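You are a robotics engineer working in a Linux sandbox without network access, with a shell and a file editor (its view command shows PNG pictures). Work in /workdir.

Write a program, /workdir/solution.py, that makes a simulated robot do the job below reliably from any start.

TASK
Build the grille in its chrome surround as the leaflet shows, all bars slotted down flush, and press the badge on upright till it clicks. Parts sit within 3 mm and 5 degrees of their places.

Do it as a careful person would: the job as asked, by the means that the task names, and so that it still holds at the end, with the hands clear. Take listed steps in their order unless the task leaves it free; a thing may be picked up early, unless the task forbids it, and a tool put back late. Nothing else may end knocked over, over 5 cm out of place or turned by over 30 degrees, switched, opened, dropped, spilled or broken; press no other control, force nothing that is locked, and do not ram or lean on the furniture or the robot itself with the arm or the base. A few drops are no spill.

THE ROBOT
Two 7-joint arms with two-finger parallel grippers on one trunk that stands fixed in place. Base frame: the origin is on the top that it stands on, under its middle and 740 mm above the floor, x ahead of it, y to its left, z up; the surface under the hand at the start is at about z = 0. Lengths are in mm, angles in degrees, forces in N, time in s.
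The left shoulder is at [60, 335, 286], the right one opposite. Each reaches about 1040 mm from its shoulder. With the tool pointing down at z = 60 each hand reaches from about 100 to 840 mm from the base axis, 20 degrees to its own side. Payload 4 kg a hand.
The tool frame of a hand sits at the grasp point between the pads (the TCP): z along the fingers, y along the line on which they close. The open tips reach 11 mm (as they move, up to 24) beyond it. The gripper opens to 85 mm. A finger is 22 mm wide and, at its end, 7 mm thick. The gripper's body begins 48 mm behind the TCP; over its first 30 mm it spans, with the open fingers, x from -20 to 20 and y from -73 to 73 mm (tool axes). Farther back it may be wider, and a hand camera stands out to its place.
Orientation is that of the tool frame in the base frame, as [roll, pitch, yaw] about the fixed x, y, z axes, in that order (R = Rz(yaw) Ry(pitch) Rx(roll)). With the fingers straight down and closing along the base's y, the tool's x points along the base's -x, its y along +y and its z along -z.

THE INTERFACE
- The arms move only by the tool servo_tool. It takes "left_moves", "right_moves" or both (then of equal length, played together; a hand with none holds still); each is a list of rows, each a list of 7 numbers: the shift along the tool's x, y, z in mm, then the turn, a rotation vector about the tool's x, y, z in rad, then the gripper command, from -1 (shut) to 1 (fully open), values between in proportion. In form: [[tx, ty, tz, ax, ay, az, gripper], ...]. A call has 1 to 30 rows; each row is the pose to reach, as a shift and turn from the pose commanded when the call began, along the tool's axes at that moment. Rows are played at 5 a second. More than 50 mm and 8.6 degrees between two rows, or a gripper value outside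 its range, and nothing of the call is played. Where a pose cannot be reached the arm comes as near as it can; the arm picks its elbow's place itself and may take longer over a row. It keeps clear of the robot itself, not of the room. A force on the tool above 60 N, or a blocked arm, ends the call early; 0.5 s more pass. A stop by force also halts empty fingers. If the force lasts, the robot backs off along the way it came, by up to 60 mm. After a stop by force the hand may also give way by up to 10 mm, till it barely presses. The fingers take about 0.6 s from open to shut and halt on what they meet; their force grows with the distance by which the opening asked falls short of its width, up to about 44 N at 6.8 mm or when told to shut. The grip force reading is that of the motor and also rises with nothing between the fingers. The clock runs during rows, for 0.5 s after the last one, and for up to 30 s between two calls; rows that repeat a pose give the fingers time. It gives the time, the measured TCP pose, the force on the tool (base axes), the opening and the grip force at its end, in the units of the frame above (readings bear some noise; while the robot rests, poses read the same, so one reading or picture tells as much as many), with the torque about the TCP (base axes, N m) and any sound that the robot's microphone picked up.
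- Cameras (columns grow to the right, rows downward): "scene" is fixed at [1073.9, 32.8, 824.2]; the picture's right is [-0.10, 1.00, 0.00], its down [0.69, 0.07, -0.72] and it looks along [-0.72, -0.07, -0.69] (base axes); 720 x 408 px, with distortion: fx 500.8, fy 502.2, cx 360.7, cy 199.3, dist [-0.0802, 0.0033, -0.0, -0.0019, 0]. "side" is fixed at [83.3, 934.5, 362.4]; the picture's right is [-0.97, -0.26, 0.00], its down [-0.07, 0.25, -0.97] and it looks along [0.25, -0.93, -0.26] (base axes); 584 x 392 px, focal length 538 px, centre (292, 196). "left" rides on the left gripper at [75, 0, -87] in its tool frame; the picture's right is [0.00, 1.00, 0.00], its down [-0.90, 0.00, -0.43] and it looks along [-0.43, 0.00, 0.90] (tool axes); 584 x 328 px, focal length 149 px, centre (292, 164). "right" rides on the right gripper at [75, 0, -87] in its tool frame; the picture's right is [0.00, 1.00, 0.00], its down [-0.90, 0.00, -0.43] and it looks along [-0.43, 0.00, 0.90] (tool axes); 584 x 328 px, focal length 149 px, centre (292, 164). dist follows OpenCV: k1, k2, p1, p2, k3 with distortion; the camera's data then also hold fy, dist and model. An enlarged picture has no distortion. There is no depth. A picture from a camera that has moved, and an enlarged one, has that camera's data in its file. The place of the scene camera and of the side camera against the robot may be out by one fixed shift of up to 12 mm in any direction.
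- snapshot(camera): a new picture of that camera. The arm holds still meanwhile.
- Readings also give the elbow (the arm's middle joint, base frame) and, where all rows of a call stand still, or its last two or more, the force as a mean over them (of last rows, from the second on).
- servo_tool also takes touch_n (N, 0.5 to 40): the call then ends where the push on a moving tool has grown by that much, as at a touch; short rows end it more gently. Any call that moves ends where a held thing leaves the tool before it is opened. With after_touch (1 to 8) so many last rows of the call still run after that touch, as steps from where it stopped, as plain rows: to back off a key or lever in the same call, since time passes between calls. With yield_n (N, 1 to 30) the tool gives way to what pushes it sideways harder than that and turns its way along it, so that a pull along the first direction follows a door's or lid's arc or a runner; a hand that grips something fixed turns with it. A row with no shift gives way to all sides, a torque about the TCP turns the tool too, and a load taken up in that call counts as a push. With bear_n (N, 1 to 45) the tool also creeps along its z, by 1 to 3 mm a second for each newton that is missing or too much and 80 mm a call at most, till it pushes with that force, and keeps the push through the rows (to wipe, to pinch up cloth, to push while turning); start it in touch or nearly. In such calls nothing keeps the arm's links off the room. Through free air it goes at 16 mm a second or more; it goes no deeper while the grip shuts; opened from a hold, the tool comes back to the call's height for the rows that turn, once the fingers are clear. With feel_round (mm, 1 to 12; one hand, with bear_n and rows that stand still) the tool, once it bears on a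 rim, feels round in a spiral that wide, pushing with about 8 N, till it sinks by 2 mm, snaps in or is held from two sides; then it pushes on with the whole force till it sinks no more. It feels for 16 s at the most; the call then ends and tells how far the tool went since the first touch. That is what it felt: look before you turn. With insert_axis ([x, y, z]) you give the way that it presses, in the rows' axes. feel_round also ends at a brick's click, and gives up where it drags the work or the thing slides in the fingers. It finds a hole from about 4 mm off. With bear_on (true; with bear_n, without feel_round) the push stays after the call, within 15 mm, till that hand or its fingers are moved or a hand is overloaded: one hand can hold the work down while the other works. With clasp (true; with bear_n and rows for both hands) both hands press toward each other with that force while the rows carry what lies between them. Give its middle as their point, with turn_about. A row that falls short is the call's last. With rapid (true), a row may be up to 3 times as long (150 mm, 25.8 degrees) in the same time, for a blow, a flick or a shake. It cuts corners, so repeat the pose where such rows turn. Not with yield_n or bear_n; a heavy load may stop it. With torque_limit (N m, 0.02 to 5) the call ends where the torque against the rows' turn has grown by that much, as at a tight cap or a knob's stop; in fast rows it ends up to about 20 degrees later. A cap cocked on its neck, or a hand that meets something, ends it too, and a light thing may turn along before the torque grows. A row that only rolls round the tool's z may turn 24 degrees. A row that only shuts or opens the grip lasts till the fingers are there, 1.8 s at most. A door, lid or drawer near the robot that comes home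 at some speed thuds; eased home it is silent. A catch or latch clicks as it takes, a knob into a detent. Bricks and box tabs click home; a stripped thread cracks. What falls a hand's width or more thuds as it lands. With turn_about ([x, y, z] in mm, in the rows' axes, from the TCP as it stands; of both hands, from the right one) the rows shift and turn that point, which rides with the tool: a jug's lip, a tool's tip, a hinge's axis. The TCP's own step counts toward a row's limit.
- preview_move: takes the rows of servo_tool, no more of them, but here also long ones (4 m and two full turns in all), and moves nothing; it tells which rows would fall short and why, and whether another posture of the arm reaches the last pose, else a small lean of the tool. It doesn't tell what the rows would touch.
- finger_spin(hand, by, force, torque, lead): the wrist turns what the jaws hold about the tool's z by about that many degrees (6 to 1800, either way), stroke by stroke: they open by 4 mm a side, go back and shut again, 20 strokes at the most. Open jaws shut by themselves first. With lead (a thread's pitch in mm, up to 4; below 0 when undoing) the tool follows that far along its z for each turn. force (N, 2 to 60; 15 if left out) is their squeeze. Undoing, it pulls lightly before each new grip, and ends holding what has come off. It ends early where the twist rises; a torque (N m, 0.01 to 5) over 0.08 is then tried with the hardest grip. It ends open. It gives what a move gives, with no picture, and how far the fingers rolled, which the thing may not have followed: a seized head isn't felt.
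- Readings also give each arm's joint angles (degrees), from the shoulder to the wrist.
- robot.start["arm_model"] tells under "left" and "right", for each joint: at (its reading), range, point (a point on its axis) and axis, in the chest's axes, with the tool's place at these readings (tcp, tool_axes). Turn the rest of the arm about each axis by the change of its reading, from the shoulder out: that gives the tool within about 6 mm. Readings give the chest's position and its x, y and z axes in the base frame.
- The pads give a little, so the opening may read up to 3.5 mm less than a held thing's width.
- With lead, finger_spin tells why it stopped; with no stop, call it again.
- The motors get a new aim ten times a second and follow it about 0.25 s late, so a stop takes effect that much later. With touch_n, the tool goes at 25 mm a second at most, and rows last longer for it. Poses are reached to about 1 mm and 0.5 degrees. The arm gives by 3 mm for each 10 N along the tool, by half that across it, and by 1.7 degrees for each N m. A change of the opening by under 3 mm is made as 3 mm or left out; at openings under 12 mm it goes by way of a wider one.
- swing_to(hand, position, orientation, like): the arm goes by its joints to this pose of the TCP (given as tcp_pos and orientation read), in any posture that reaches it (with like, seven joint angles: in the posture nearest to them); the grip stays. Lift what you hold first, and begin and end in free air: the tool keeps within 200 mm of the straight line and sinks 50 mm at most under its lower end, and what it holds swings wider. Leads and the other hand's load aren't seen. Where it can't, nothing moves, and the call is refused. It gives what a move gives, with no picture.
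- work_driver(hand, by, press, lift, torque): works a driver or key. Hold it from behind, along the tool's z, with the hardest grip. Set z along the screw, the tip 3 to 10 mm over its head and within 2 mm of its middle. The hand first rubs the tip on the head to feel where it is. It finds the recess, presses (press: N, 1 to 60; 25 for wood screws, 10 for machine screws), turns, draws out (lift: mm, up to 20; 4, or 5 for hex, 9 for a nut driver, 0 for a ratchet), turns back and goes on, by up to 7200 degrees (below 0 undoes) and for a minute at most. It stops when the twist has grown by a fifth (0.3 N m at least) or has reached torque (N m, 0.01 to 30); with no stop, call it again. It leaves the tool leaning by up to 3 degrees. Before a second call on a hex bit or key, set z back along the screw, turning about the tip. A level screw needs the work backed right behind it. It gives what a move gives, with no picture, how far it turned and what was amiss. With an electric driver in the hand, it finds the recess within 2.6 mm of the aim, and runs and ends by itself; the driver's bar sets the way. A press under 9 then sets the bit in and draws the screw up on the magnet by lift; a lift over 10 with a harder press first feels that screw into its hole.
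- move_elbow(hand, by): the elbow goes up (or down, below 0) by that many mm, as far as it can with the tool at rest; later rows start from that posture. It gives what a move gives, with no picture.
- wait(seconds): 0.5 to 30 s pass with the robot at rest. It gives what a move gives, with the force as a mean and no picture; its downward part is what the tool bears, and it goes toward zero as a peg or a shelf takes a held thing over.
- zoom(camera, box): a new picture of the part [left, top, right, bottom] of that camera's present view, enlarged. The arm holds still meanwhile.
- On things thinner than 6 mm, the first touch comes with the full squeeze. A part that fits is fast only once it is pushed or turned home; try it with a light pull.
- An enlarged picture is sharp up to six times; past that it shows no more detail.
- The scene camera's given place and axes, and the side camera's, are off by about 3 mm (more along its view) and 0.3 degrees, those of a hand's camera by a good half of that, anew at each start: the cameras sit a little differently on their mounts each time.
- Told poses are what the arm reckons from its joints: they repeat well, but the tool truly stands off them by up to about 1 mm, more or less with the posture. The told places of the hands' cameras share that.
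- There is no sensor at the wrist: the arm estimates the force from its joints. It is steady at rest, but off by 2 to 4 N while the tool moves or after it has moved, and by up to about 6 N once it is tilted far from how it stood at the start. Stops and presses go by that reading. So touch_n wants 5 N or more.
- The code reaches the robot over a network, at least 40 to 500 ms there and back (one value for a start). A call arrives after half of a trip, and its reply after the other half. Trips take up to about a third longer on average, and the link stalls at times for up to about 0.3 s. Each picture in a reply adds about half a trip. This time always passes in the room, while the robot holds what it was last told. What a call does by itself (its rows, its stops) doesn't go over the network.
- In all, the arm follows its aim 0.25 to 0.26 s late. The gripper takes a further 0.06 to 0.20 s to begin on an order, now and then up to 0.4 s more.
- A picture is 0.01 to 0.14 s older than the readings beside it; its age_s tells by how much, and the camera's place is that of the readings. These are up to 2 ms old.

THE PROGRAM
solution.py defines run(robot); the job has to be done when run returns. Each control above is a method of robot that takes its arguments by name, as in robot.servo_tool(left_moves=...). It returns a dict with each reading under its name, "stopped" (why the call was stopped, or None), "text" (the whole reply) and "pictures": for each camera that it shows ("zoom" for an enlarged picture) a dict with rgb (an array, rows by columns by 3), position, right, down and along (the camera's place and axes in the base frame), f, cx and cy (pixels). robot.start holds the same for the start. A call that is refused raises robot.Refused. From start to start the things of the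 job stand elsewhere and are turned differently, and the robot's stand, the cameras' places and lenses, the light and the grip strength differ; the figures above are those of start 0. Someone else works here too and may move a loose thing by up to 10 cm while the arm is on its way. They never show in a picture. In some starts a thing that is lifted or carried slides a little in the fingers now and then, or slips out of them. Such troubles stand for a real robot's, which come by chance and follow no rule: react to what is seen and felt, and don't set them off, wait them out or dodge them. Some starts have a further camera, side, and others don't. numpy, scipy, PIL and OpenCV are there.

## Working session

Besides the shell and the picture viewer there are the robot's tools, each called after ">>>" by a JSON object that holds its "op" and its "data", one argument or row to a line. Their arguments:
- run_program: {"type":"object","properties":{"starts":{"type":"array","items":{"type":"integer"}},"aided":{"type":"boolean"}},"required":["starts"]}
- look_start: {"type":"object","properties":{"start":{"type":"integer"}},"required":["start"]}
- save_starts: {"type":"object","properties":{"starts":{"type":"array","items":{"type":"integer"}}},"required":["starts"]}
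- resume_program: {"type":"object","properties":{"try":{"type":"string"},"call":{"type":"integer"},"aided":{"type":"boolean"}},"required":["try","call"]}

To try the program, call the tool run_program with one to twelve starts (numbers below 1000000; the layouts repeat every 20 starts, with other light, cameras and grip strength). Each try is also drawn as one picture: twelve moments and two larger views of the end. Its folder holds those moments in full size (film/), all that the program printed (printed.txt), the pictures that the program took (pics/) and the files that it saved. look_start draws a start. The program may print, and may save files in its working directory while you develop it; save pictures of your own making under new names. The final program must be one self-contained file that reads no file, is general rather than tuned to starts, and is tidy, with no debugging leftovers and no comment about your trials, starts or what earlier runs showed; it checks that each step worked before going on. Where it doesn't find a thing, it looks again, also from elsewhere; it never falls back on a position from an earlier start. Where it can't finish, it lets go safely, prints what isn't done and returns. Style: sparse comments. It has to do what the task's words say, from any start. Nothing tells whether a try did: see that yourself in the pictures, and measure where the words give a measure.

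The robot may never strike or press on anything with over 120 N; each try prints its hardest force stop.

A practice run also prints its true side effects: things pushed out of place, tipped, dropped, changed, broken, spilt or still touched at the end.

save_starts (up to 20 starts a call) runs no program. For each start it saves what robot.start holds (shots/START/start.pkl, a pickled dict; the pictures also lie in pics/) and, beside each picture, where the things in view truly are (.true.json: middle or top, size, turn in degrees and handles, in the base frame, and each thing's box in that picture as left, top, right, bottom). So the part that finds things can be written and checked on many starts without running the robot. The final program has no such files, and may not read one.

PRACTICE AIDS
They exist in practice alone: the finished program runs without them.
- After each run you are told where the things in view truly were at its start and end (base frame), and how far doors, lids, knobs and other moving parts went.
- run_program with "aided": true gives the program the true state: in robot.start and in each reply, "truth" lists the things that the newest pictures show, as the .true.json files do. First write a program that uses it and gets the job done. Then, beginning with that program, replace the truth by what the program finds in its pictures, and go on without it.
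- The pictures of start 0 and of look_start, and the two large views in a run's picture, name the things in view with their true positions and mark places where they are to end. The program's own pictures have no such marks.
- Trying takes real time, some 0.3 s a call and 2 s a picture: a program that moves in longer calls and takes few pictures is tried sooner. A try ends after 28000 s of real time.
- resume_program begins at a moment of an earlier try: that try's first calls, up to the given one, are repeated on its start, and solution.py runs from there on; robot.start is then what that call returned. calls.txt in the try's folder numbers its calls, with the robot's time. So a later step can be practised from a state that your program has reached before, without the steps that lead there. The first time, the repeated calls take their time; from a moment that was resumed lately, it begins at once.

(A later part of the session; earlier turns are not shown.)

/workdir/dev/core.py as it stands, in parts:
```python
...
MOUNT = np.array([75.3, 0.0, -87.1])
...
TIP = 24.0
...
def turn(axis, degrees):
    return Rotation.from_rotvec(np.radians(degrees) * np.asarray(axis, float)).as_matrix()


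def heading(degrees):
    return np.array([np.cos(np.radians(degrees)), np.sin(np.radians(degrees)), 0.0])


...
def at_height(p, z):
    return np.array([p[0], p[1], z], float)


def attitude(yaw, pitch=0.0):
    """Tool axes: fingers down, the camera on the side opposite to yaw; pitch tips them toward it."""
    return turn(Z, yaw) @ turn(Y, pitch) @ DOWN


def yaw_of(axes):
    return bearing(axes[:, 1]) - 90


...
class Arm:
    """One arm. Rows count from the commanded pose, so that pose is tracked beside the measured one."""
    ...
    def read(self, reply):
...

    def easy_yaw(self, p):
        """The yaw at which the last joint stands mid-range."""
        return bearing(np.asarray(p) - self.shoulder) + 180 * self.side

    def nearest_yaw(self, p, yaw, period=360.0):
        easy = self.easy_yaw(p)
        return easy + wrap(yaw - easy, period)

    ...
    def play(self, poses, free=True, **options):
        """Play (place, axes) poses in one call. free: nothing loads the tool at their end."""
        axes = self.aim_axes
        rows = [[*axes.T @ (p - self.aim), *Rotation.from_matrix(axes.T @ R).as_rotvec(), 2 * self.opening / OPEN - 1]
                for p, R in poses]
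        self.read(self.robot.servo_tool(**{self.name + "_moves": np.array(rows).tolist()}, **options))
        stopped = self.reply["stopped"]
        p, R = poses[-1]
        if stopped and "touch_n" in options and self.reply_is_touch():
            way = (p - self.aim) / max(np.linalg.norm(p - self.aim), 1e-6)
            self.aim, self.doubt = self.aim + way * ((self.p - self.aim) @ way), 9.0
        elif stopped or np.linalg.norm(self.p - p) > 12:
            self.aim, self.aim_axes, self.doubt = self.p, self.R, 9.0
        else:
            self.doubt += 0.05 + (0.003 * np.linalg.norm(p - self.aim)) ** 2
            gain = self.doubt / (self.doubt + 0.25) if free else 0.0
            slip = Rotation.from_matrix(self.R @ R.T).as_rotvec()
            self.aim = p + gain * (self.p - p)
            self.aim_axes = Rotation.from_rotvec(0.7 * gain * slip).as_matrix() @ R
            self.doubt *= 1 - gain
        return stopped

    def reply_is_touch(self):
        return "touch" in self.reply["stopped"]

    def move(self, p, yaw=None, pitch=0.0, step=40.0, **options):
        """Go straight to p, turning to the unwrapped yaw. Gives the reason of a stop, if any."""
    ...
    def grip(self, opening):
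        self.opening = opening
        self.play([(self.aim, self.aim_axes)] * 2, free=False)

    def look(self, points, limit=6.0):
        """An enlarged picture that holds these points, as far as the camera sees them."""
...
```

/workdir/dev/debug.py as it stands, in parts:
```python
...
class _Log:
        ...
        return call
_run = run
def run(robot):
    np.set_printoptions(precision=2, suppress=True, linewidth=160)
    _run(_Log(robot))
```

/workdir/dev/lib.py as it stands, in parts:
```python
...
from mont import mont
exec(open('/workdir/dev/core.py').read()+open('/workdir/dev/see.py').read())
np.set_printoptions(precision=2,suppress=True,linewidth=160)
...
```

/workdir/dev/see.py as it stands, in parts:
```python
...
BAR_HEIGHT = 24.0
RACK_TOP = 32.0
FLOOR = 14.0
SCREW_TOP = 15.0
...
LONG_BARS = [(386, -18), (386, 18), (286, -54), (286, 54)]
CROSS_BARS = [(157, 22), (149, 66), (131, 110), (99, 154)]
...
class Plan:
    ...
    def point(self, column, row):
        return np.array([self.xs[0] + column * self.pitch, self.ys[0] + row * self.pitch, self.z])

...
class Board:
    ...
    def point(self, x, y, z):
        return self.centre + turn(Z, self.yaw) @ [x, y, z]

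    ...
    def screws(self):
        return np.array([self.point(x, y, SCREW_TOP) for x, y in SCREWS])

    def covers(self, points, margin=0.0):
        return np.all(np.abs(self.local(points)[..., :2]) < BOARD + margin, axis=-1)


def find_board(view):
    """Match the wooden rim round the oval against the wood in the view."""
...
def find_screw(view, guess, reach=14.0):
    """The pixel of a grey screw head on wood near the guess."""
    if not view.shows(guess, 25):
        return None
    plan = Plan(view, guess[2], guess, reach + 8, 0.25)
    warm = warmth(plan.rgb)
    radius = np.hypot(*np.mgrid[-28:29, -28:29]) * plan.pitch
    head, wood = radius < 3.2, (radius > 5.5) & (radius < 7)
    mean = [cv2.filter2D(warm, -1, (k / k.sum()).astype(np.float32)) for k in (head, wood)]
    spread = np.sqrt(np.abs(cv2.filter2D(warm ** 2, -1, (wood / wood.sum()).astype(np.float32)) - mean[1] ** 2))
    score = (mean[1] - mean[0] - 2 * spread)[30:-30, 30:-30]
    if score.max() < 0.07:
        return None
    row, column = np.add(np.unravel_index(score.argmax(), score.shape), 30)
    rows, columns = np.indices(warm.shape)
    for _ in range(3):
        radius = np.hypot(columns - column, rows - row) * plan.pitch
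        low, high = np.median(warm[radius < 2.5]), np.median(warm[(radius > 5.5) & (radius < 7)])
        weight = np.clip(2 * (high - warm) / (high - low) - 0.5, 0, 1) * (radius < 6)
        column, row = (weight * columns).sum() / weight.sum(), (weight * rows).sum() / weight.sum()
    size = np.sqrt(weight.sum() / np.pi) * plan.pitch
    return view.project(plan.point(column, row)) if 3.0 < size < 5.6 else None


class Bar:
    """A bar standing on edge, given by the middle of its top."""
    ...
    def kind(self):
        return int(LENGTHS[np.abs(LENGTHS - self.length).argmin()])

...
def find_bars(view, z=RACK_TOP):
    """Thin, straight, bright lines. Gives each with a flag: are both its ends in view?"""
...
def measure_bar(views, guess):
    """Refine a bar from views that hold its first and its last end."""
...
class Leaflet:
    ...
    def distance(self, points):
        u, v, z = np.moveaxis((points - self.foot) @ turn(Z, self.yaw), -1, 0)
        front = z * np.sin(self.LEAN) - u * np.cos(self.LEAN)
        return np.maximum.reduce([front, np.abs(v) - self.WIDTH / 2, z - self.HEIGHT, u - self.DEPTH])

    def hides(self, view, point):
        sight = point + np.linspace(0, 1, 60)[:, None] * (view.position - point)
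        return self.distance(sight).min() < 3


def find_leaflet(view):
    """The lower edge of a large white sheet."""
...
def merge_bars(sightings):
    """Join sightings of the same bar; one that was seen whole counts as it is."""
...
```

```bash
cd /workdir/dev; python3 - <<'E'
s=open('core.py').read()
s=s.replace('''if stopped and "touch_n" in options and self.reply_is_touch():''','''if stopped and "row's line" in stopped:''')
s=s.replace('''    def reply_is_touch(self):
        return "touch" in self.reply["stopped"]

''','')
open('core.py','w').write(s)
E
cat > job.py <<'E'


# Outline of the hand in its own frame, for keeping it clear of things.
HAND = np.array([[x, y, z] for xs, half, zs in (((-11, 11), 25, (TIP,)), ((-20, 20), 73, (-48,)),
                                                ((89,), 14, (-73, -101)), ((-70, 85), 45, (-140, -170)),
                                                ((-45, 45), 45, (-230, -300)))
                 for x in xs for y in (-half, half) for z in zs], float)
HIGH = 325.0
CARRY_TOP = 80.0


class Trouble(Exception):
    pass


class Hold:
    """How a hand holds a bar: its camera looks along the bar, its fingers may lean in the bar's plane."""

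    def __init__(self, arm, pitch):
        self.arm, self.pitch = arm, pitch
        self.depth = 18.0 if pitch == 0 else 14.0

    def tcp(self, top, yaw):
        return top - 9 * Z - attitude(yaw, self.pitch)[:, 2] * (TIP + 9 - self.depth)

    def top(self):
        return self.arm.p + 9 * Z + self.arm.R[:, 2] * (TIP + 9 - self.depth)

    def yaw(self, bar):
        return self.arm.nearest_yaw(bar.top, bar.yaw, 180) if abs(bar.yaw) > 60 else self.arm.nearest_yaw(bar.top, bar.yaw + 180)

    def reaches(self, bar):
        yaw = self.yaw(bar)
        return all(self.arm.reaches(self.tcp(at_height(bar.top, z), yaw), yaw, self.pitch) for z in (RACK_TOP, CARRY_TOP + 40))


class Job:
    def __init__(self, robot):
        self.robot = robot
        self.left, self.right = Arm(robot, "left"), Arm(robot, "right")
        self.board = self.leaflet = self.working = None
        self.boards, self.bars = {}, []

    # Getting about

    def clearance(self, points):
        gaps = [np.linalg.norm(points[..., :2] - post, axis=-1) - 60
                for post in ((0, 0), self.left.shoulder[:2], self.right.shoulder[:2])]
        if self.leaflet:
            gaps.append(self.leaflet.distance(points))
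        return np.min(gaps, axis=0)

    def path_clearance(self, path, body):
        """The least room of the body (given at yaw 0) along a path of (x, y, z, yaw)."""
        poses = np.concatenate([np.linspace(a, b, 14) for a, b in zip(path, path[1:])])
        turns = Rotation.from_euler("z", poses[:, 3:], degrees=True).as_matrix()
        return self.clearance(poses[:, None, :3] + body @ turns.transpose(0, 2, 1)).min()

    def go(self, arm, p, yaw=None, pitch=0.0, step=40.0):
        stopped = arm.move(p, yaw, pitch, step)
        if stopped:
            raise Trouble(f"the {arm.name} hand met something on its way ({stopped})")

    def travel(self, arm, p, yaw, pitch=0.0):
        """Take the empty hand to p: up, across and down, over the leaflet if need be."""
        if self.working not in (None, arm):
            self.park(self.working)
        self.working = arm
        body = HAND @ attitude(0, pitch).T
        for z in (max(arm.p[2], p[2], 110), HIGH):
            if self.board and self.path_clearance([[*arm.p[:2], z, arm.yaw], [*p[:2], z, yaw]], body) > 35:
                break
        if z > arm.p[2] + 5:
            self.go(arm, at_height(arm.aim, z), pitch=arm.pitch())
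        if z > p[2] + 5:
            self.go(arm, at_height(p, z), yaw, pitch)
        self.go(arm, p, yaw, pitch)

    def park(self, arm):
        self.working = None
        p = np.array([380, 520 * arm.side, HIGH])
        self.travel(arm, p, arm.nearest_yaw(p, 180))
        self.working = None

    def carry(self, arm, p, yaw, pitch, load):
        """Carry a load (points at yaw 0, from the TCP) low, by the shortest roomy way."""
        body = np.vstack([HAND @ attitude(0, pitch).T, load])
        start, goal = np.r_[arm.aim, arm.yaw], np.r_[p, yaw]
        vias = [np.array([x, y, p[2], start[3] + share * (yaw - start[3])])
                for x in self.board.centre[0] + np.arange(-60, 121, 30)
                for y in np.linspace(start[1], goal[1], 5) for share in np.linspace(0, 1, 5)]
        paths = [[start, goal]] + [[start, via, goal] for via in vias if arm.reaches(via[:3], via[3], pitch)]
        paths.append([start, np.r_[start[:2], HIGH, start[3]], np.r_[goal[:2], HIGH, yaw], goal])

        def cost(path):
            length = np.linalg.norm(np.diff(path, axis=0) * [1, 1, 1, 2], axis=1).sum()
            return length + 40 * max(0, 45 - self.path_clearance(path, body))

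        path = min(paths, key=cost)
        note("carry", np.array(path[1:-1]).round().tolist(), round(self.path_clearance(path, body)))
        for pose in path[1:]:
            self.go(arm, pose[:3], pose[3], pitch, step=25)

    # Looking round

    def overview(self, arm, x, y):
        p = np.array([x, y, HIGH])
        self.travel(arm, p, arm.nearest_yaw(p, 180))
        return arm.look([at_height(p + dx * X, RACK_TOP) for dx in (-220, 230)])

    def locate(self):
        for arm in (self.left, self.right):
            self.go(arm, at_height(arm.p, max(arm.p[2], HIGH)))
        for arm in (self.left, self.right):
            self.park(arm)
        for arm, x, y in ((self.right, 330, -50), (self.left, 420, 150), (self.right, 420, -250)):
            board = find_board(self.overview(arm, x, y))
            if board:
                break
        else:
            raise Trouble("the surround was not found")
        for ahead, aside in ((150, 0), (200, -80), (200, 80), (100, 0)):
            self.leaflet = self.leaflet or find_leaflet(self.overview(self.right, *board.point(ahead, aside, 0)[:2]))
        self.board = board
        note("leaflet", self.leaflet and (self.leaflet.foot, self.leaflet.yaw))

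    def calibrate(self, arm):
        """Find the hand camera's trim and the board's place, as this arm reckons it, from the board's screws."""
        board, sightings = self.board, []
        stations = ((-30, 0, 170, 180), (0, -95, 170, 90), (0, 245, 170, 90), (0, -115, 70, 90))
        for x, y, z, yaw in stations:
            p = board.point(x, y * arm.side, z)
            self.travel(arm, p, arm.nearest_yaw(p, board.yaw + yaw * arm.side))
            camera = arm.p + arm.R @ MOUNT
            for index, screw in enumerate(board.screws()):
                if yaw == 180 or np.linalg.norm((screw - camera)[:2]) < 200:
                    view = arm.look(screw)
                    pixel = find_screw(view, screw)
                    if pixel is not None:
                        sightings.append((view.picture, index, pixel))
        if len(sightings) < 6:
            raise Trouble("the board's screws were not found")
        arm.trim, self.boards[arm], error = calibrate(sightings, board)
        self.board = self.boards[arm]
        note("cal", arm.name, len(sightings), arm.trim, self.board.centre, round(self.board.yaw, 2), round(error, 2))

    def survey(self, arm):
        """List the loose bars on this arm's side."""
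        sightings = []
        for x in (300, 550):
            view = self.overview(arm, x, self.board.centre[1] + 350 * arm.side)
            sightings += [(bar, whole) for bar, whole in find_bars(view) if not self.board.covers(bar.top, 5)
                          and not (self.leaflet and self.leaflet.hides(view, bar.top))]
        mine = [bar for bar in merge_bars(sightings) if (bar.top[1] - self.board.centre[1]) * arm.side > 0]
        self.bars = mine + [bar for bar in self.bars if (bar.top[1] - self.board.centre[1]) * arm.side <= 0]
        note("survey", arm.name, [(b.kind(), round(b.length), b.top[:2].round().tolist()) for b in mine])

    # The bars

    def seat(self, arm, place):
        length, x, y, yaw = place
        board = self.boards[arm]
        return Bar(board.point(x, y, FLOOR + BAR_HEIGHT), board.yaw + yaw, length)

    def choose(self, place):
        """A loose bar for this place and a hold that reaches both."""
        bars = sorted((bar for bar in self.bars if abs(bar.length - place[0]) < 7 or bar.kind() == place[0]),
                      key=lambda bar: (bar.kind() != place[0], bar.top[0] * np.sign(place[2] + 0.5)))
        for bar in bars:
            arms = (self.left, self.right)[::1 if bar.top[1] > self.board.centre[1] else -1]
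            for hold in [Hold(arm, -pitch) for arm in arms for pitch in range(0, 22, 3)]:
                if hold.reaches(bar) and hold.reaches(self.seat(hold.arm, place)):
                    return bar, hold
        return None, None

    def inspect(self, hold, bar):
        """Measure a loose bar from straight above."""
        arm, yaw = hold.arm, hold.yaw(bar)
        ahead, long = -heading(yaw), bar.length > 200
        p = at_height(bar.top + ahead * (15 if long else -45), 250 if long else 200)
        while not arm.reaches(p, yaw) and p[2] < HIGH:
            p = p + [8, 0, 8]
        self.travel(arm, p, yaw)
        ends, along = bar.ends(20), heading(bar.yaw)
        views = [arm.look([end, end - d * 100 * along]) for end, d in zip(ends, (-1, 1))] if long else [arm.look(ends)]
        return measure_bar(views, bar)

    def fetch(self, place):
        """Lift a bar of the place's length out of its rack."""
        for _ in range(6):
            guess, hold = self.choose(place)
            if guess is None:
                for arm in (self.left, self.right)[::1 if self.working is self.left else -1]:
                    self.survey(arm)
                continue
            self.bars.remove(guess)
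            arm, bar = hold.arm, self.inspect(hold, guess)
            note("bar", place, arm.name, hold.pitch, bar and (bar.top, round(bar.yaw, 2), round(bar.length, 2)))
            if bar is None or abs(bar.length - bar.kind()) > 3.5:
                self.survey(self.left if guess.top[1] > self.board.centre[1] else self.right)
                continue
            if bar.kind() != place[0]:
                self.bars.append(bar)
                continue
            yaw = hold.yaw(bar)
            p = hold.tcp(bar.top, yaw)
            arm.grip(22)
            self.travel(arm, p + 45 * Z, yaw, hold.pitch)
            self.go(arm, p + 24 * Z, yaw, hold.pitch, step=10)
            arm.look([bar.top, bar.top - heading(yaw) * min(bar.length / 2 + 12, 120)])
            stopped = arm.move(p, yaw, hold.pitch, step=5, touch_n=10)
            note("  at grasp", (arm.p - p) @ turn(Z, yaw), round(arm.yaw - yaw, 2), stopped)
            if not stopped:
                arm.grip(0)
                if 1.5 < arm.width < 4.5:
                    arm.look([hold.top(), hold.top() - heading(yaw) * min(bar.length / 2 + 12, 120)])
                    self.go(arm, p + (CARRY_TOP - RACK_TOP) * Z, yaw, hold.pitch, step=10)
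                    return hold
                arm.grip(22)
            self.go(arm, p + 70 * Z, yaw, hold.pitch, step=15)
        raise Trouble(f"no {place[0]} mm bar could be picked up")

    def fit_bar(self, place):
        hold = self.fetch(place)
        arm, seat = hold.arm, self.seat(hold.arm, place)
        yaw = hold.yaw(seat)
        p = hold.tcp(seat.top, yaw)
        load = np.outer(np.linspace(-0.5, 0.5, 15) * seat.length, X) - hold.tcp(-BAR_HEIGHT * -Z, 0)
        self.carry(arm, p + (CARRY_TOP - seat.top[2]) * Z, yaw, hold.pitch, load)
        self.go(arm, p + 33 * Z, yaw, hold.pitch, step=5)
        arm.look([hold.top(), hold.top() - heading(yaw) * min(seat.length / 2 + 12, 120)])
        note("  hover", (arm.p - p) @ turn(Z, yaw), round(arm.yaw - yaw, 2), arm.width, arm.force, held(self.robot, hold))
        for dz in (26, 14, 6, -4):
            stopped = arm.move(p + dz * Z, yaw, hold.pitch, step=2, touch_n=12, free=dz > 20)
            note("    ", (arm.p - p) @ turn(Z, yaw), round(arm.yaw - yaw, 2), arm.force, bool(stopped))
            if stopped:
                break
        arm.grip(15)
        self.go(arm, at_height(arm.aim, 115), yaw, hold.pitch, step=15)
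        arm.look([seat.top, seat.top - heading(yaw) * min(seat.length / 2 + 12, 120)])
        note("  result", placed(self.robot, seat))

    def run(self):
        self.locate()
        for arm in (self.right, self.left):
            self.calibrate(arm)
            self.survey(arm)
        places = [(n, x, 0, 90) for n, x in LONG_BARS] + [(n, 0, y * d, 0) for n, y in CROSS_BARS for d in (1, -1)]
        for place in places:
            self.fit_bar(place)
        self.overview(self.working, *self.board.centre[:2])
        self.park(self.working)


def run(robot):
    try:
        Job(robot).run()
    except Trouble as trouble:
        print("Not done:", trouble)
E
python3 - <<'E'
s=open('/workdir/dev/core.py').read()
s=s.replace('''    def easy_yaw(self, p):''','''    def pitch(self):
        return float(np.degrees(np.arcsin(self.aim_axes[2, 0])))

    def easy_yaw(self, p):''')
open('/workdir/dev/core.py','w').write(s)
s=open('/workdir/dev/job.py').read()
s=s.replace('hold.tcp(-BAR_HEIGHT * -Z, 0)','hold.tcp(BAR_HEIGHT * Z, 0)')
open('/workdir/dev/job.py','w').write(s)
s=open('/workdir/dev/debug.py').read()
s=s.replace('''_run = run
def run(robot):
    np.set_printoptions(precision=2, suppress=True, linewidth=160)
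    _run(_Log(robot))''','''_run = run
_L = [None]
def note(*a):
    with open('notes.txt', 'a') as f: print('#%d' % _L[0].n, *a, file=f)
def _things(robot):
    T = robot.truth or []
    return T['things'] if isinstance(T, dict) else T
def held(robot, hold):
    c = hold.top() - 12*Z
    T = [t for t in _things(robot) if 'bar' in t['name']]
    if not T: return None
    t = min(T, key=lambda t: np.linalg.norm(c - t['centre']))
    return 'HELD', (t['centre'] - c) @ turn(Z, hold.arm.yaw), t['tilt']
def placed(robot, seat):
    c = seat.top - 12*Z
    T = [t for t in _things(robot) if 'bar' in t['name']]
    if not T: return None
    t = min(T, key=lambda t: np.linalg.norm(c - t['centre']) + abs(t['size'][0] - seat.length))
    return t['centre'], t['yaw'], t['tilt'], t['size'][0]
def run(robot):
    np.set_printoptions(precision=2, suppress=True, linewidth=160)
    _L[0] = _Log(robot)
    _run(_L[0])''')
open('/workdir/dev/debug.py','w').write(s)
E
cat > build.sh <<'E'
cd /workdir; cat dev/core.py dev/see.py dev/job.py dev/debug.py > solution.py; python3 -m pyflakes solution.py 2>/dev/null; python3 -c "import ast;ast.parse(open('solution.py').read())"
E
sh build.sh; python3 -c "
exec(open('/workdir/dev/core.py').read())
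print(attitude(30,-15)[2,0], np.degrees(np.arcsin(attitude(30,-15)[2,0])), yaw_of(attitude(30,-15)), attitude(180,-15)[:,2])"
```

```text
-0.25881904510252074 -14.999999999999998 30.000000000000014 [-2.58819045e-01  3.16961915e-17 -9.65925826e-01]
```

>>> {"op": "run_program", "data": {
  "starts": [0,3],
  "aided": true
}}

```text
start 0: the program ran to its end; ended at 522 s after 269 calls; force stops 0; side effects: none; picture: runs/008_start0/film.png
truly, at the start (base frame, mm): long grille bar middle [461.0, -306.0, 20.0], turned 0.0 degrees; long grille bar middle [461.0, -339.0, 20.0], turned 0.0 degrees; long grille bar middle [461.0, -372.0, 20.0], turned 0.0 degrees; long grille bar middle [461.0, -405.0, 20.0], turned 0.0 degrees; grille cross bar middle [257.0, 369.0, 20.0], turned -20.0 degrees; grille cross bar middle [246.0, 338.0, 20.0], turned -20.0 degrees; grille cross bar middle [234.0, 307.0, 20.0], turned -20.0 degrees; grille cross bar middle [223.0, 276.0, 20.0], turned -20.0 degrees; grille cross bar middle [522.0, 347.0, 20.0], turned 12.0 degrees; grille cross bar middle [528.0, 315.0, 20.0], turned 12.0 degrees; grille cross bar middle [535.0, 282.0, 20.0], turned 12.0 degrees; grille cross bar middle [542.0, 250.0, 20.0], turned 12.0 degrees; grille badge middle [497.0, 109.0, 11.0], turned -145.0 degrees; drilled block middle [505.0, -170.0, 9.0], turned -90.0 degrees; slotted block middle [461.0, -355.0, 9.0], turned 0.0 degrees; grille leaflet middle [646.0, -3.0, 133.0], turned -89.0 degrees
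truly, at the end (base frame, mm): long grille bar middle [281.0, -1.0, 28.0], turned 90.0 degrees; long grille bar middle [317.0, 0.0, 28.0], turned 90.0 degrees; long grille bar middle [389.0, 0.0, 28.0], turned 90.0 degrees; long grille bar middle [353.0, 0.0, 28.0], turned 90.0 degrees; grille cross bar middle [335.0, 66.0, 28.0], turned 0.0 degrees; grille cross bar middle [246.0, 338.0, 20.0], turned -20.0 degrees; grille cross bar middle [335.0, 22.0, 28.0], turned 0.0 degrees; grille cross bar middle [223.0, 276.0, 20.0], turned -20.0 degrees; grille cross bar middle [522.0, 347.0, 20.0], turned 12.0 degrees; grille cross bar middle [335.0, -23.0, 28.0], turned 0.0 degrees; grille cross bar middle [535.0, 282.0, 20.0], turned 12.0 degrees; grille cross bar middle [542.0, 250.0, 20.0], turned 12.0 degrees; grille badge middle [497.0, 109.0, 11.0], turned -145.0 degrees; slotted block middle [461.0, -355.0, 9.0], turned 0.0 degrees; drilled block middle [505.0, -170.0, 9.0], turned -90.0 degrees; slotted block middle [240.0, 323.0, 9.0], turned -20.0 degrees
Not done: no 149 mm bar could be picked up

start 3: the program ran to its end; ended at 145 s after 92 calls; force stops 0; side effects: none; picture: runs/008_start3/film.png
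truly, at the start (base frame, mm): long grille bar middle [532.0, -434.0, 20.0], turned 10.0 degrees; long grille bar middle [538.0, -466.0, 20.0], turned 10.0 degrees; long grille bar middle [544.0, -499.0, 20.0], turned 10.0 degrees; long grille bar middle [550.0, -531.0, 20.0], turned 10.0 degrees; grille cross bar middle [223.0, 222.0, 20.0], turned -6.0 degrees; grille cross bar middle [220.0, 189.0, 20.0], turned -6.0 degrees; grille cross bar middle [216.0, 156.0, 20.0], turned -6.0 degrees; grille cross bar middle [213.0, 123.0, 20.0], turned -6.0 degrees; grille cross bar middle [370.0, 289.0, 20.0], turned 0.0 degrees; grille cross bar middle [369.0, 256.0, 20.0], turned 0.0 degrees; grille cross bar middle [369.0, 223.0, 20.0], turned 0.0 degrees; grille cross bar middle [369.0, 190.0, 20.0], turned 0.0 degrees; grille badge middle [464.0, -279.0, 10.0], turned 114.0 degrees; grille leaflet middle [647.0, -136.0, 133.0], turned -91.0 degrees; slotted block middle [541.0, -482.0, 9.0], turned 10.0 degrees; drilled block middle [505.0, -320.0, 9.0], turned -90.0 degrees
truly, at the end (base frame, mm): long grille bar middle [532.0, -434.0, 20.0], turned 10.0 degrees; long grille bar middle [317.0, -150.0, 28.0], turned 90.0 degrees; long grille bar middle [544.0, -499.0, 20.0], turned 10.0 degrees; long grille bar middle [501.0, -527.0, 20.0], turned 10.0 degrees; grille cross bar middle [223.0, 222.0, 20.0], turned -6.0 degrees; grille cross bar middle [220.0, 189.0, 20.0], turned -6.0 degrees; grille cross bar middle [216.0, 156.0, 20.0], turned -6.0 degrees; grille cross bar middle [213.0, 123.0, 20.0], turned -6.0 degrees; grille cross bar middle [370.0, 289.0, 20.0], turned 0.0 degrees; grille cross bar middle [369.0, 256.0, 20.0], turned 0.0 degrees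; grille cross bar middle [369.0, 223.0, 20.0], turned 0.0 degrees; grille cross bar middle [369.0, 190.0, 20.0], turned 0.0 degrees; grille badge middle [464.0, -279.0, 10.0], turned 114.0 degrees; slotted block middle [541.0, -483.0, 9.0], turned 10.0 degrees; drilled block middle [505.0, -320.0, 9.0], turned -90.0 degrees; grille leaflet middle [647.0, -136.0, 133.0], turned -91.0 degrees
Not done: the right hand met something on its way (stopped in row 7 (right hand): the held thing left the tool; the commanded pose is now the measured one)
```

```bash
cd /workdir; cat runs/008_start0/notes.txt | cut -c1-260; echo; cat runs/008_start3/notes.txt| cut -c1-260; tail -22 runs/008_start3/log.txt | cut -c1-330
```

```text
#10 leaflet (array([551.3,  -1.9,   0. ]), 1.0708244547869634)
#26 cal right 10 [ 3.63  0.85 -1.6   0.02  0.08 -0.07] [334.93   0.08   0.  ] -0.0 0.17
#31 survey right [(149, 148, [559.0, -148.0]), (386, 387, [461.0, -405.0]), (386, 387, [461.0, -339.0]), (286, 287, [461.0, -372.0]), (286, 286, [461.0, -306.0])]
#48 cal left 10 [ 1.08  1.46  1.19 -0.    0.07  0.1 ] [335.43  -0.6    0.  ] -0.03 0.91
#53 survey left [(157, 160, [529.0, 314.0]), (157, 160, [235.0, 307.0]), (149, 152, [543.0, 249.0]), (149, 152, [258.0, 369.0]), (131, 135, [522.0, 347.0]), (131, 134, [223.0, 276.0]), (99, 102, [246.0, 338.0]), (99, 101, [536.0, 282.0])]
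#58 bar (386, -18, 0, 90) right 0 (array([ 460.31, -338.74,   32.  ]), 0.42, np.float64(387.94))
#64   at grasp [ 0.4  -0.25  0.4 ] -0.02 None
#67 carry [[335.0, -254.0, 86.0, -180.0]] 47
#71   hover [ 0.38 -0.23 32.9 ] 0.3 2.8 [ 1.5 -0.1 -0.6] ('HELD', array([-1.32,  0.33,  0.1 ]), 0)
#72      [ 0.48  0.37 26.1 ] 0.3 [ 2.4  0.3 -1. ] False
#73      [-0.02 -0.43 14.4 ] 0.2 [ 2.2 -0.1 -0.1] False
#74      [-0.22 -0.03  6.4 ] 0.2 [ 1.  -0.7 -0.5] False
#75      [-0.42 -0.03  2.5 ] 0.2 [ 1.8 -0.2  1.4] True
#78   result ([317.0, 1.0, 28.0], 90.0, 0, 386.0)
#82 bar (386, 18, 0, 90) right 0 (array([ 461.09, -404.83,   32.  ]), 0.45, np.float64(387.7))
#88   at grasp [ 0.39 -0.03  0.  ] 0.35 None
#91 carry [[335.0, -304.0, 86.0, -157.0]] 45
#95   hover [-0.72 -0.63 32.6 ] 0.3 2.8 [-0.8 -0.6 -0.7] ('HELD', array([-0.3 ,  0.73, -0.6 ]), 0)
#96      [-0.12  0.27 25.2 ] 0.3 [-0.4  0.1 -1.3] False
#97      [ 0.08  0.07 13.9 ] 0.2 [-0.3  0.6 -0.6] False
#98      [ 0.48 -0.13  5.8 ] 0.2 [ 0.3 -0.2 -0.8] False
#99      [ 0.18 -0.13  2.  ] 0.2 [ 1.2 -1.5  2.7] True
#102   result ([353.0, 1.0, 28.0], 90.0, 0, 386.0)
#106 bar (286, -54, 0, 90) right 0 (array([ 460.33, -305.69,   32.  ]), 0.42, np.float64(287.39))
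#112   at grasp [-0.27  0.01 -0.1 ] 0.08 None
#115 carry [[395.0, -306.0, 86.0, -157.0]] 46
#119   hover [-0.22 -0.83 32.6 ] 0.0 2.8 [ 2.9 -1.6  0. ] ('HELD', array([0.22, 0.87, 0.4 ]), 0)
#120      [ 0.08  0.57 25.8 ] -0.1 [ 2.3 -1.5  0.3] False
#121      [-0.12  0.17 13.6 ] 0.0 [2.5 1.  0.3] False
#122      [ 0.58 -0.03  5.7 ] 0.0 [2.1 1.1 0.5] False
#123      [0.28 0.17 2.  ] 0.0 [2.5 1.1 1.8] True
#126   result ([281.0, 0.0, 28.0], 90.0, 0, 286.0)
#130 bar (286, 54, 0, 90) right 0 (array([ 460.44, -371.55,   32.  ]), 0.42, np.float64(287.24))
#136   at grasp [ 0.04  0.15 -0.1 ] 0.08 None
#139 carry [[365.0, -279.0, 86.0, -157.0]] 55
#143   hover [ 0.08  0.17 32.8 ] -0.2 2.8 [ 1.8 -1.3 -0.1] ('HELD', array([-0.06,  0.87,  0.2 ]), 0)
#144      [ 0.28  0.27 25.2 ] -0.2 [ 1.5 -1.6  0.7] False
#145      [ 0.48 -0.03 13.6 ] -0.2 [ 1.1 -0.8 -0.2] False
#146      [-0.12 -0.03  5.9 ] -0.1 [ 1.3 -0.8 -0.6] False
#147      [-0.22 -0.13  2.  ] -0.1 [ 1.8 -2.3  0.3] True
#150   result ([389.0, 1.0, 28.0], 90.0, 0, 286.0)
#155 bar (157, 0, 22, 0) left -15 (array([234.61, 307.22,  32.  ]), -20.26, np.float64(158.24))
#161   at grasp [ 0.52  0.1  -0.35] -0.14 None
#164 carry [] 41
#167   hover [-0.14 -0.6  32.75] 0.05 2.8 [ 0.1  0.  -0.9] ('HELD', array([ 0.55, -0.03,  0.24]), 0)
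#168      [ 0.06 -0.1  26.05] -0.02 [-0.7 -0.5 -0.5] False
#169      [-0.14 -0.   14.25] -0.05 [-0.5  0.1 -1.5] False
#170      [-0.34  0.1  12.75] -0.05 [-1.3  0.  -1.4] True
#173   result ([335.0, 22.0, 28.0], 0.0, 0, 157.0)
#176 bar (157, 0, -22, 0) left 0 (array([528.93, 314.51,  32.  ]), 11.7, np.float64(158.04))
#182   at grasp [-0.66  0.15  0.1 ] 0.1 None
#185 carry [[425.0, 230.0, 86.0, 189.0]] 52
#189   hover [-0.08 -0.4  32.8 ] -0.17 2.8 [-1.6 -1.  -1.6] ('HELD', array([ 1.55, -0.14,  0.2 ]), 0)
#190      [ 0.22  0.1  26.3 ] -0.17 [-0.9 -0.3 -0.2] False
#191      [-0.28 -0.4  14.  ] -0.17 [-0.4 -0.7 -1.3] False
#192      [ 0.22 -0.1   6.  ] -0.17 [-0.8 -0.5 -1.2] False
#193      [-0.18  0.5   1.9 ] -0.17 [-1.  -0.7  0.6] True
#196   result ([335.0, -23.0, 28.0], 0.0, 0, 157.0)
#200 bar (149, 0, 66, 0) left -12 (array([257.41, 369.03,  32.  ]), -20.22, np.float64(149.98))
#206   at grasp [-0.12 -0.19 -0.38] 0.02 None
#209 carry [] 77
#212   hover [ 0.51  0.3  33.32] -0.19 2.8 [-0.8  0.6 -0.8] ('HELD', array([-0.12,  0.15, -0.33]), 0)
#213      [ 0.11  0.2  25.92] -0.19 [-1.9  0.6 -1.8] False
#214      [ 0.11 -0.2  14.42] 0.31 [-1.3  0.4 -0.7] False
#215      [-0.29 -0.2   6.72] 0.31 [-0.7  0.  -0.7] False
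#216      [0.31 0.1  2.12] 0.31 [-0.5 -0.1  0.4] True
#219   result ([335.0, 66.0, 28.0], 0.0, 0, 149.0)
#224 bar (149, 0, -66, 0) right 0 None
#229 survey right [(149, 149, [559.0, -148.0])]
#232 bar (149, 0, -66, 0) right 0 None
#237 survey right [(149, 148, [559.0, -148.0]), (99, 90, [562.0, -10.0])]
#240 bar (149, 0, -66, 0) right 0 None
#245 survey right [(149, 148, [559.0, -149.0])]
#248 bar (149, 0, -66, 0) right 0 None
#253 survey right [(149, 148, [559.0, -148.0])]
#256 bar (149, 0, -66, 0) right 0 None
#261 survey right [(149, 149, [559.0, -148.0])]
#264 bar (149, 0, -66, 0) right 0 None
#269 survey right [(149, 148, [559.0, -148.0]), (99, 91, [562.0, -9.0])]

#10 leaflet (array([ 554.8, -147. ,    0. ]), -0.2741403937332208)
#26 cal right 10 [ 0.32  0.83 -1.98 -0.1  -0.08 -0.03] [ 334.88 -151.04    0.  ] -0.12 0.39
#31 survey right [(386, 388, [548.0, -532.0]), (286, 289, [531.0, -435.0]), (286, 289, [542.0, -500.0]), (149, 147, [555.0, -279.0]), (386, 388, [536.0, -467.0])]
#48 cal left 10 [ 1.02  1.58  4.29 -0.14 -0.13 -0.08] [ 334.58 -150.74    0.  ] -0.06 0.39
#53 survey left [(157, 159, [369.0, 256.0]), (157, 159, [215.0, 156.0]), (149, 153, [223.0, 221.0]), (149, 150, [369.0, 190.0]), (131, 133, [212.0, 123.0]), (131, 132, [369.0, 289.0]), (131, 131, [558.0, 14.0]), (99, 105, [220.0, 188.0]), (99, 101, [369.0, 223
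#58 bar (386, -18, 0, 90) right 0 (array([ 536.55, -467.29,   32.  ]), 10.34, np.float64(387.5))
#64   at grasp [-0.39  0.38  0.  ] 0.06 None
#67 carry [[335.0, -467.0, 86.0, -170.0]] 59
#71   hover [ 0.2  -1.28 33.2 ] -0.08 2.7 [0.6 0.3 0.6] ('HELD', array([-1.23,  0.42, -1.2 ]), 0)
#72      [-0.7  -0.09 25.7 ] -0.08 [0.2 0.4 0. ] False
#73      [-0.4   0.31 13.9 ] 0.02 [ 1.1  0.6 -0.1] False
#74      [-0.6   0.21  6.5 ] 0.02 [ 2.3 -0.3  0.9] False
#75      [-0.    0.02  3.1 ] 0.02 [1.2 0.6 2.3] True
#78   result ([317.0, -150.0, 28.0], 90.0, 0, 386.0)
#82 bar (386, 18, 0, 90) right 0 (array([ 548.61, -532.55,   32.  ]), 10.32, np.float64(387.75))
#88   at grasp [-0.45 -0.28 -0.2 ] 0.08 None
#91 carry [[335.0, -437.0, 86.0, -170.0]] 53
76 servo 121.3 r p[316.8, -151.1, 47.1] o[179.7, -0.3, 89.9] F[1.4, 0.3, 1.4] w15.0 g0.0 j[26, 30, -12, 131, 17, 20, 38]   
77 servo 123.7 r p[317.2, -150.8, 114.7] o[179.7, -0.3, 89.9] F[1.6, 1.3, 1.4] w15.0 g0.1 j[20, 20, -19, 127, 11, 34, 43]   
78 zoom right
    T badge [464.0, -279.0, 10.0] L35 y114 t39; leafl [647.0, -136.0, 133.0] L420 y-91 t0
79 servo 125.9 r p[316.9, -150.9, 250.5] o[180.0, -0.2, 89.9] F[1.2, 0.5, -0.3] w15.0 g0.0 j[14, 6, -22, 112, 2, 62, 53]   
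80 servo 129.7 r p[564.3, -529.6, 249.2] o[179.9, 0.1, 10.3] F[1.2, 0.6, 0.6] w15.0 g0.0 j[-17, 34, 8, 70, -5, 76, 35]   
81 zoom right
    T badge [464.0, -279.0, 10.0] L35 y114 t39
82 zoom right
    T badge [464.0, -279.0, 10.0] L35 y114 t39
83 servo 131.0 r p[564.1, -529.7, 249.3] o[179.9, 0.1, 10.3] F[1.1, 0.6, 0.6] w22.1 g0.0 j[-17, 34, 8, 70, -5, 76, 35]   
84 servo 132.6 r p[548.7, -532.8, 249.4] o[179.9, 0.1, 10.3] F[1.2, -0.9, 0.7] w22.1 g0.2 j[-18, 32, 8, 73, -4, 75, 36]   
85 servo 134.9 r p[548.2, -531.8, 82.9] o[179.9, 0.1, 10.4] F[-0.8, 0.4, 1.0] w22.1 g0.0 j[-19, 43, 7, 87, -6, 50, 37]   
86 servo 136.9 r p[548.2, -532.0, 62.4] o[179.9, 0.1, 10.4] F[-0.5, -0.5, 1.1] w22.1 g0.0 j[-19, 45, 6, 88, -6, 48, 38]   
87 zoom right
    T badge [464.0, -279.0, 10.0] L35 y114 t39; leafl [647.0, -136.0, 133.0] L420 y-91 t0
88 servo 138.6 r p[549.0, -532.2, 37.8] o[179.9, 0.1, 10.4] F[1.3, 0.0, 1.9] w22.1 g0.0 j[-19, 47, 6, 88, -6, 45, 38] {'touch_n': 10}  
89 servo 139.9 r p[548.9, -532.3, 37.8] o[-179.8, -0.3, 10.4] F[1.0, 0.4, 1.9] w2.7 g46.1 j[-20, 47, 6, 89, -6, 44, 38]   
90 zoom right
    T badge [464.0, -279.0, 10.0] L35 y114 t39; leafl [647.0, -136.0, 133.0] L420 y-91 t0
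91 servo 142.3 r p[549.1, -532.9, 86.2] o[-179.8, -0.3, 10.4] F[1.0, 1.0, -0.5] w2.7 g46.1 j[-19, 43, 6, 87, -6, 51, 38]   
92 servo 144.5 r p[433.8, -481.5, 86.2] o[-179.9, 0.0, 10.4] F[1.9, 0.5, 1.6] w0.0 g40.9 j[-17, 31, 7, 112, -6, 37, 39]  stopped in row 7 (right hand): the held thing left the tool; the commanded pose is now the measured one ['stopped in row 7 (right hand): the held thing left the tool; the commanded pose is now the measured one
```

View /workdir/runs/008_start3/film.png

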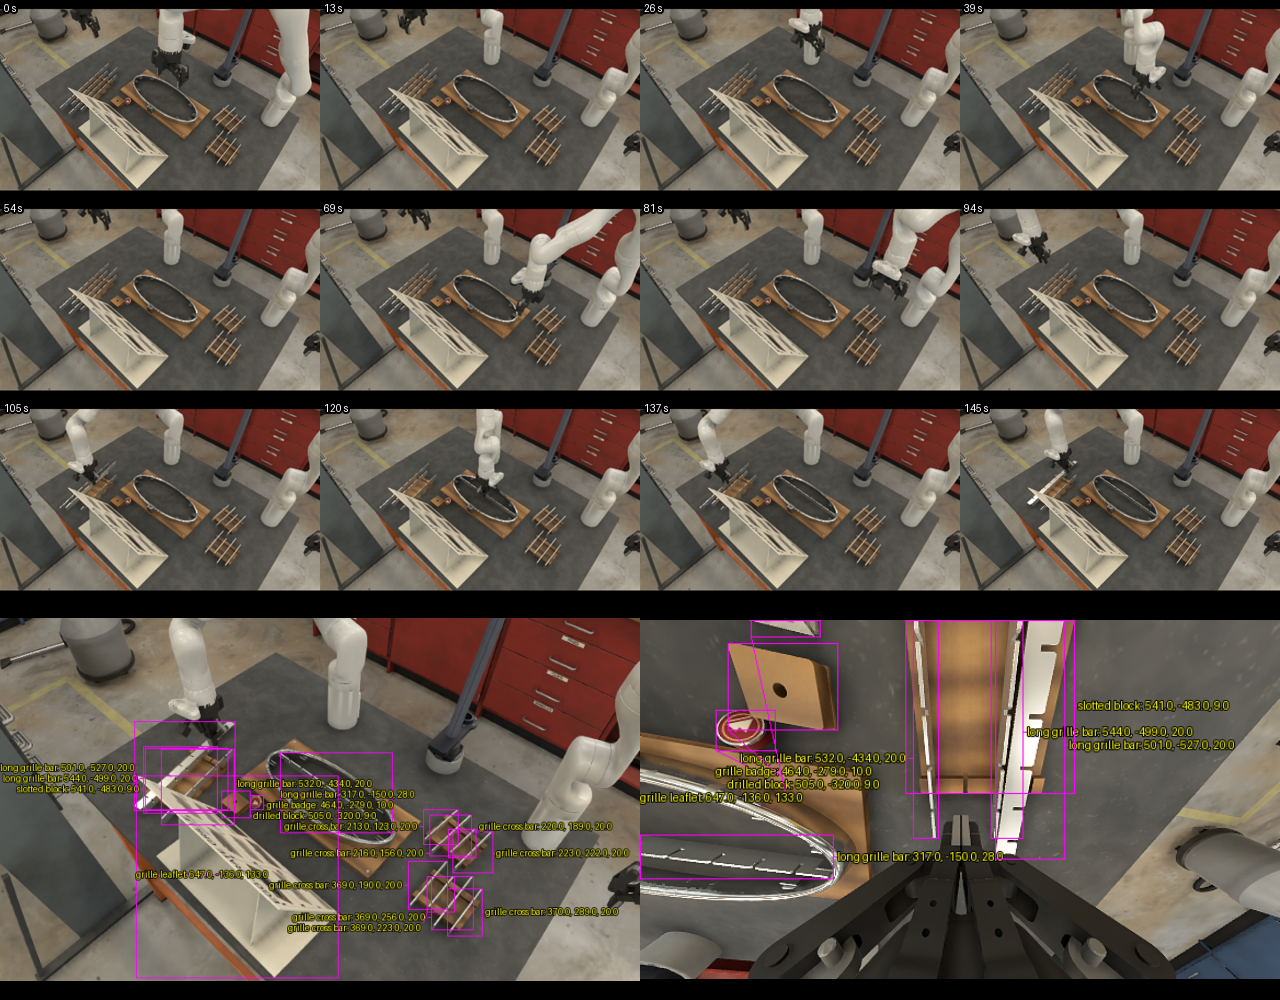

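```bash
cd /workdir/dev; python3 - <<'E'
s=open('see.py').read()
s=s.replace('FLOOR = 14.0','FLOOR = 16.0').replace('return self.distance(sight).min() < 3','return self.distance(sight).min() < 12')
open('see.py','w').write(s)
s=open('job.py').read()
s=s.replace('''            self.fit_bar(place)
''','''            try:
                self.fit_bar(place)
            except Trouble as t:
                a = self.working
                note("TROUBLE", place, str(t)[:90], a.p, a.width)
                a.move(at_height(a.p, 200), a.yaw)
                a.grip(22)
                a.look([a.p + [200, 0, -200], a.p + [-200, 0, -200]])
                note("  LIES", odd(self.robot))
''')
s=s.replace('''        self.overview(self.working, *self.board.centre[:2])
''','')
s=s.replace("for _ in range(6):\n            guess","for _ in range(3):\n            guess")
s=s.replace('''            note("    ", (arm.p - p) @ turn(Z, yaw), round(arm.yaw - yaw, 2), arm.force, bool(stopped))
            if stopped:
                break
''','''            if stopped:
                break
        note("    ", (arm.p - p) @ turn(Z, yaw), round(arm.yaw - yaw, 2), arm.force, (stopped or '')[28:60])
''').replace("(26, 14, 6, -4)","(26, -4)")
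open('job.py','w').write(s)
s=open('debug.py').read()
s=s.replace('def placed(','''def odd(robot):
    return [(t['size'][0], t['centre'], t['yaw'], t['tilt']) for t in _things(robot) if 'bar' in t['name'] and (t['tilt'] or t['centre'][2] not in (20, 28))]
def placed(''')
open('debug.py','w').write(s)
E
sh build.sh
```

```text
(no output)
```

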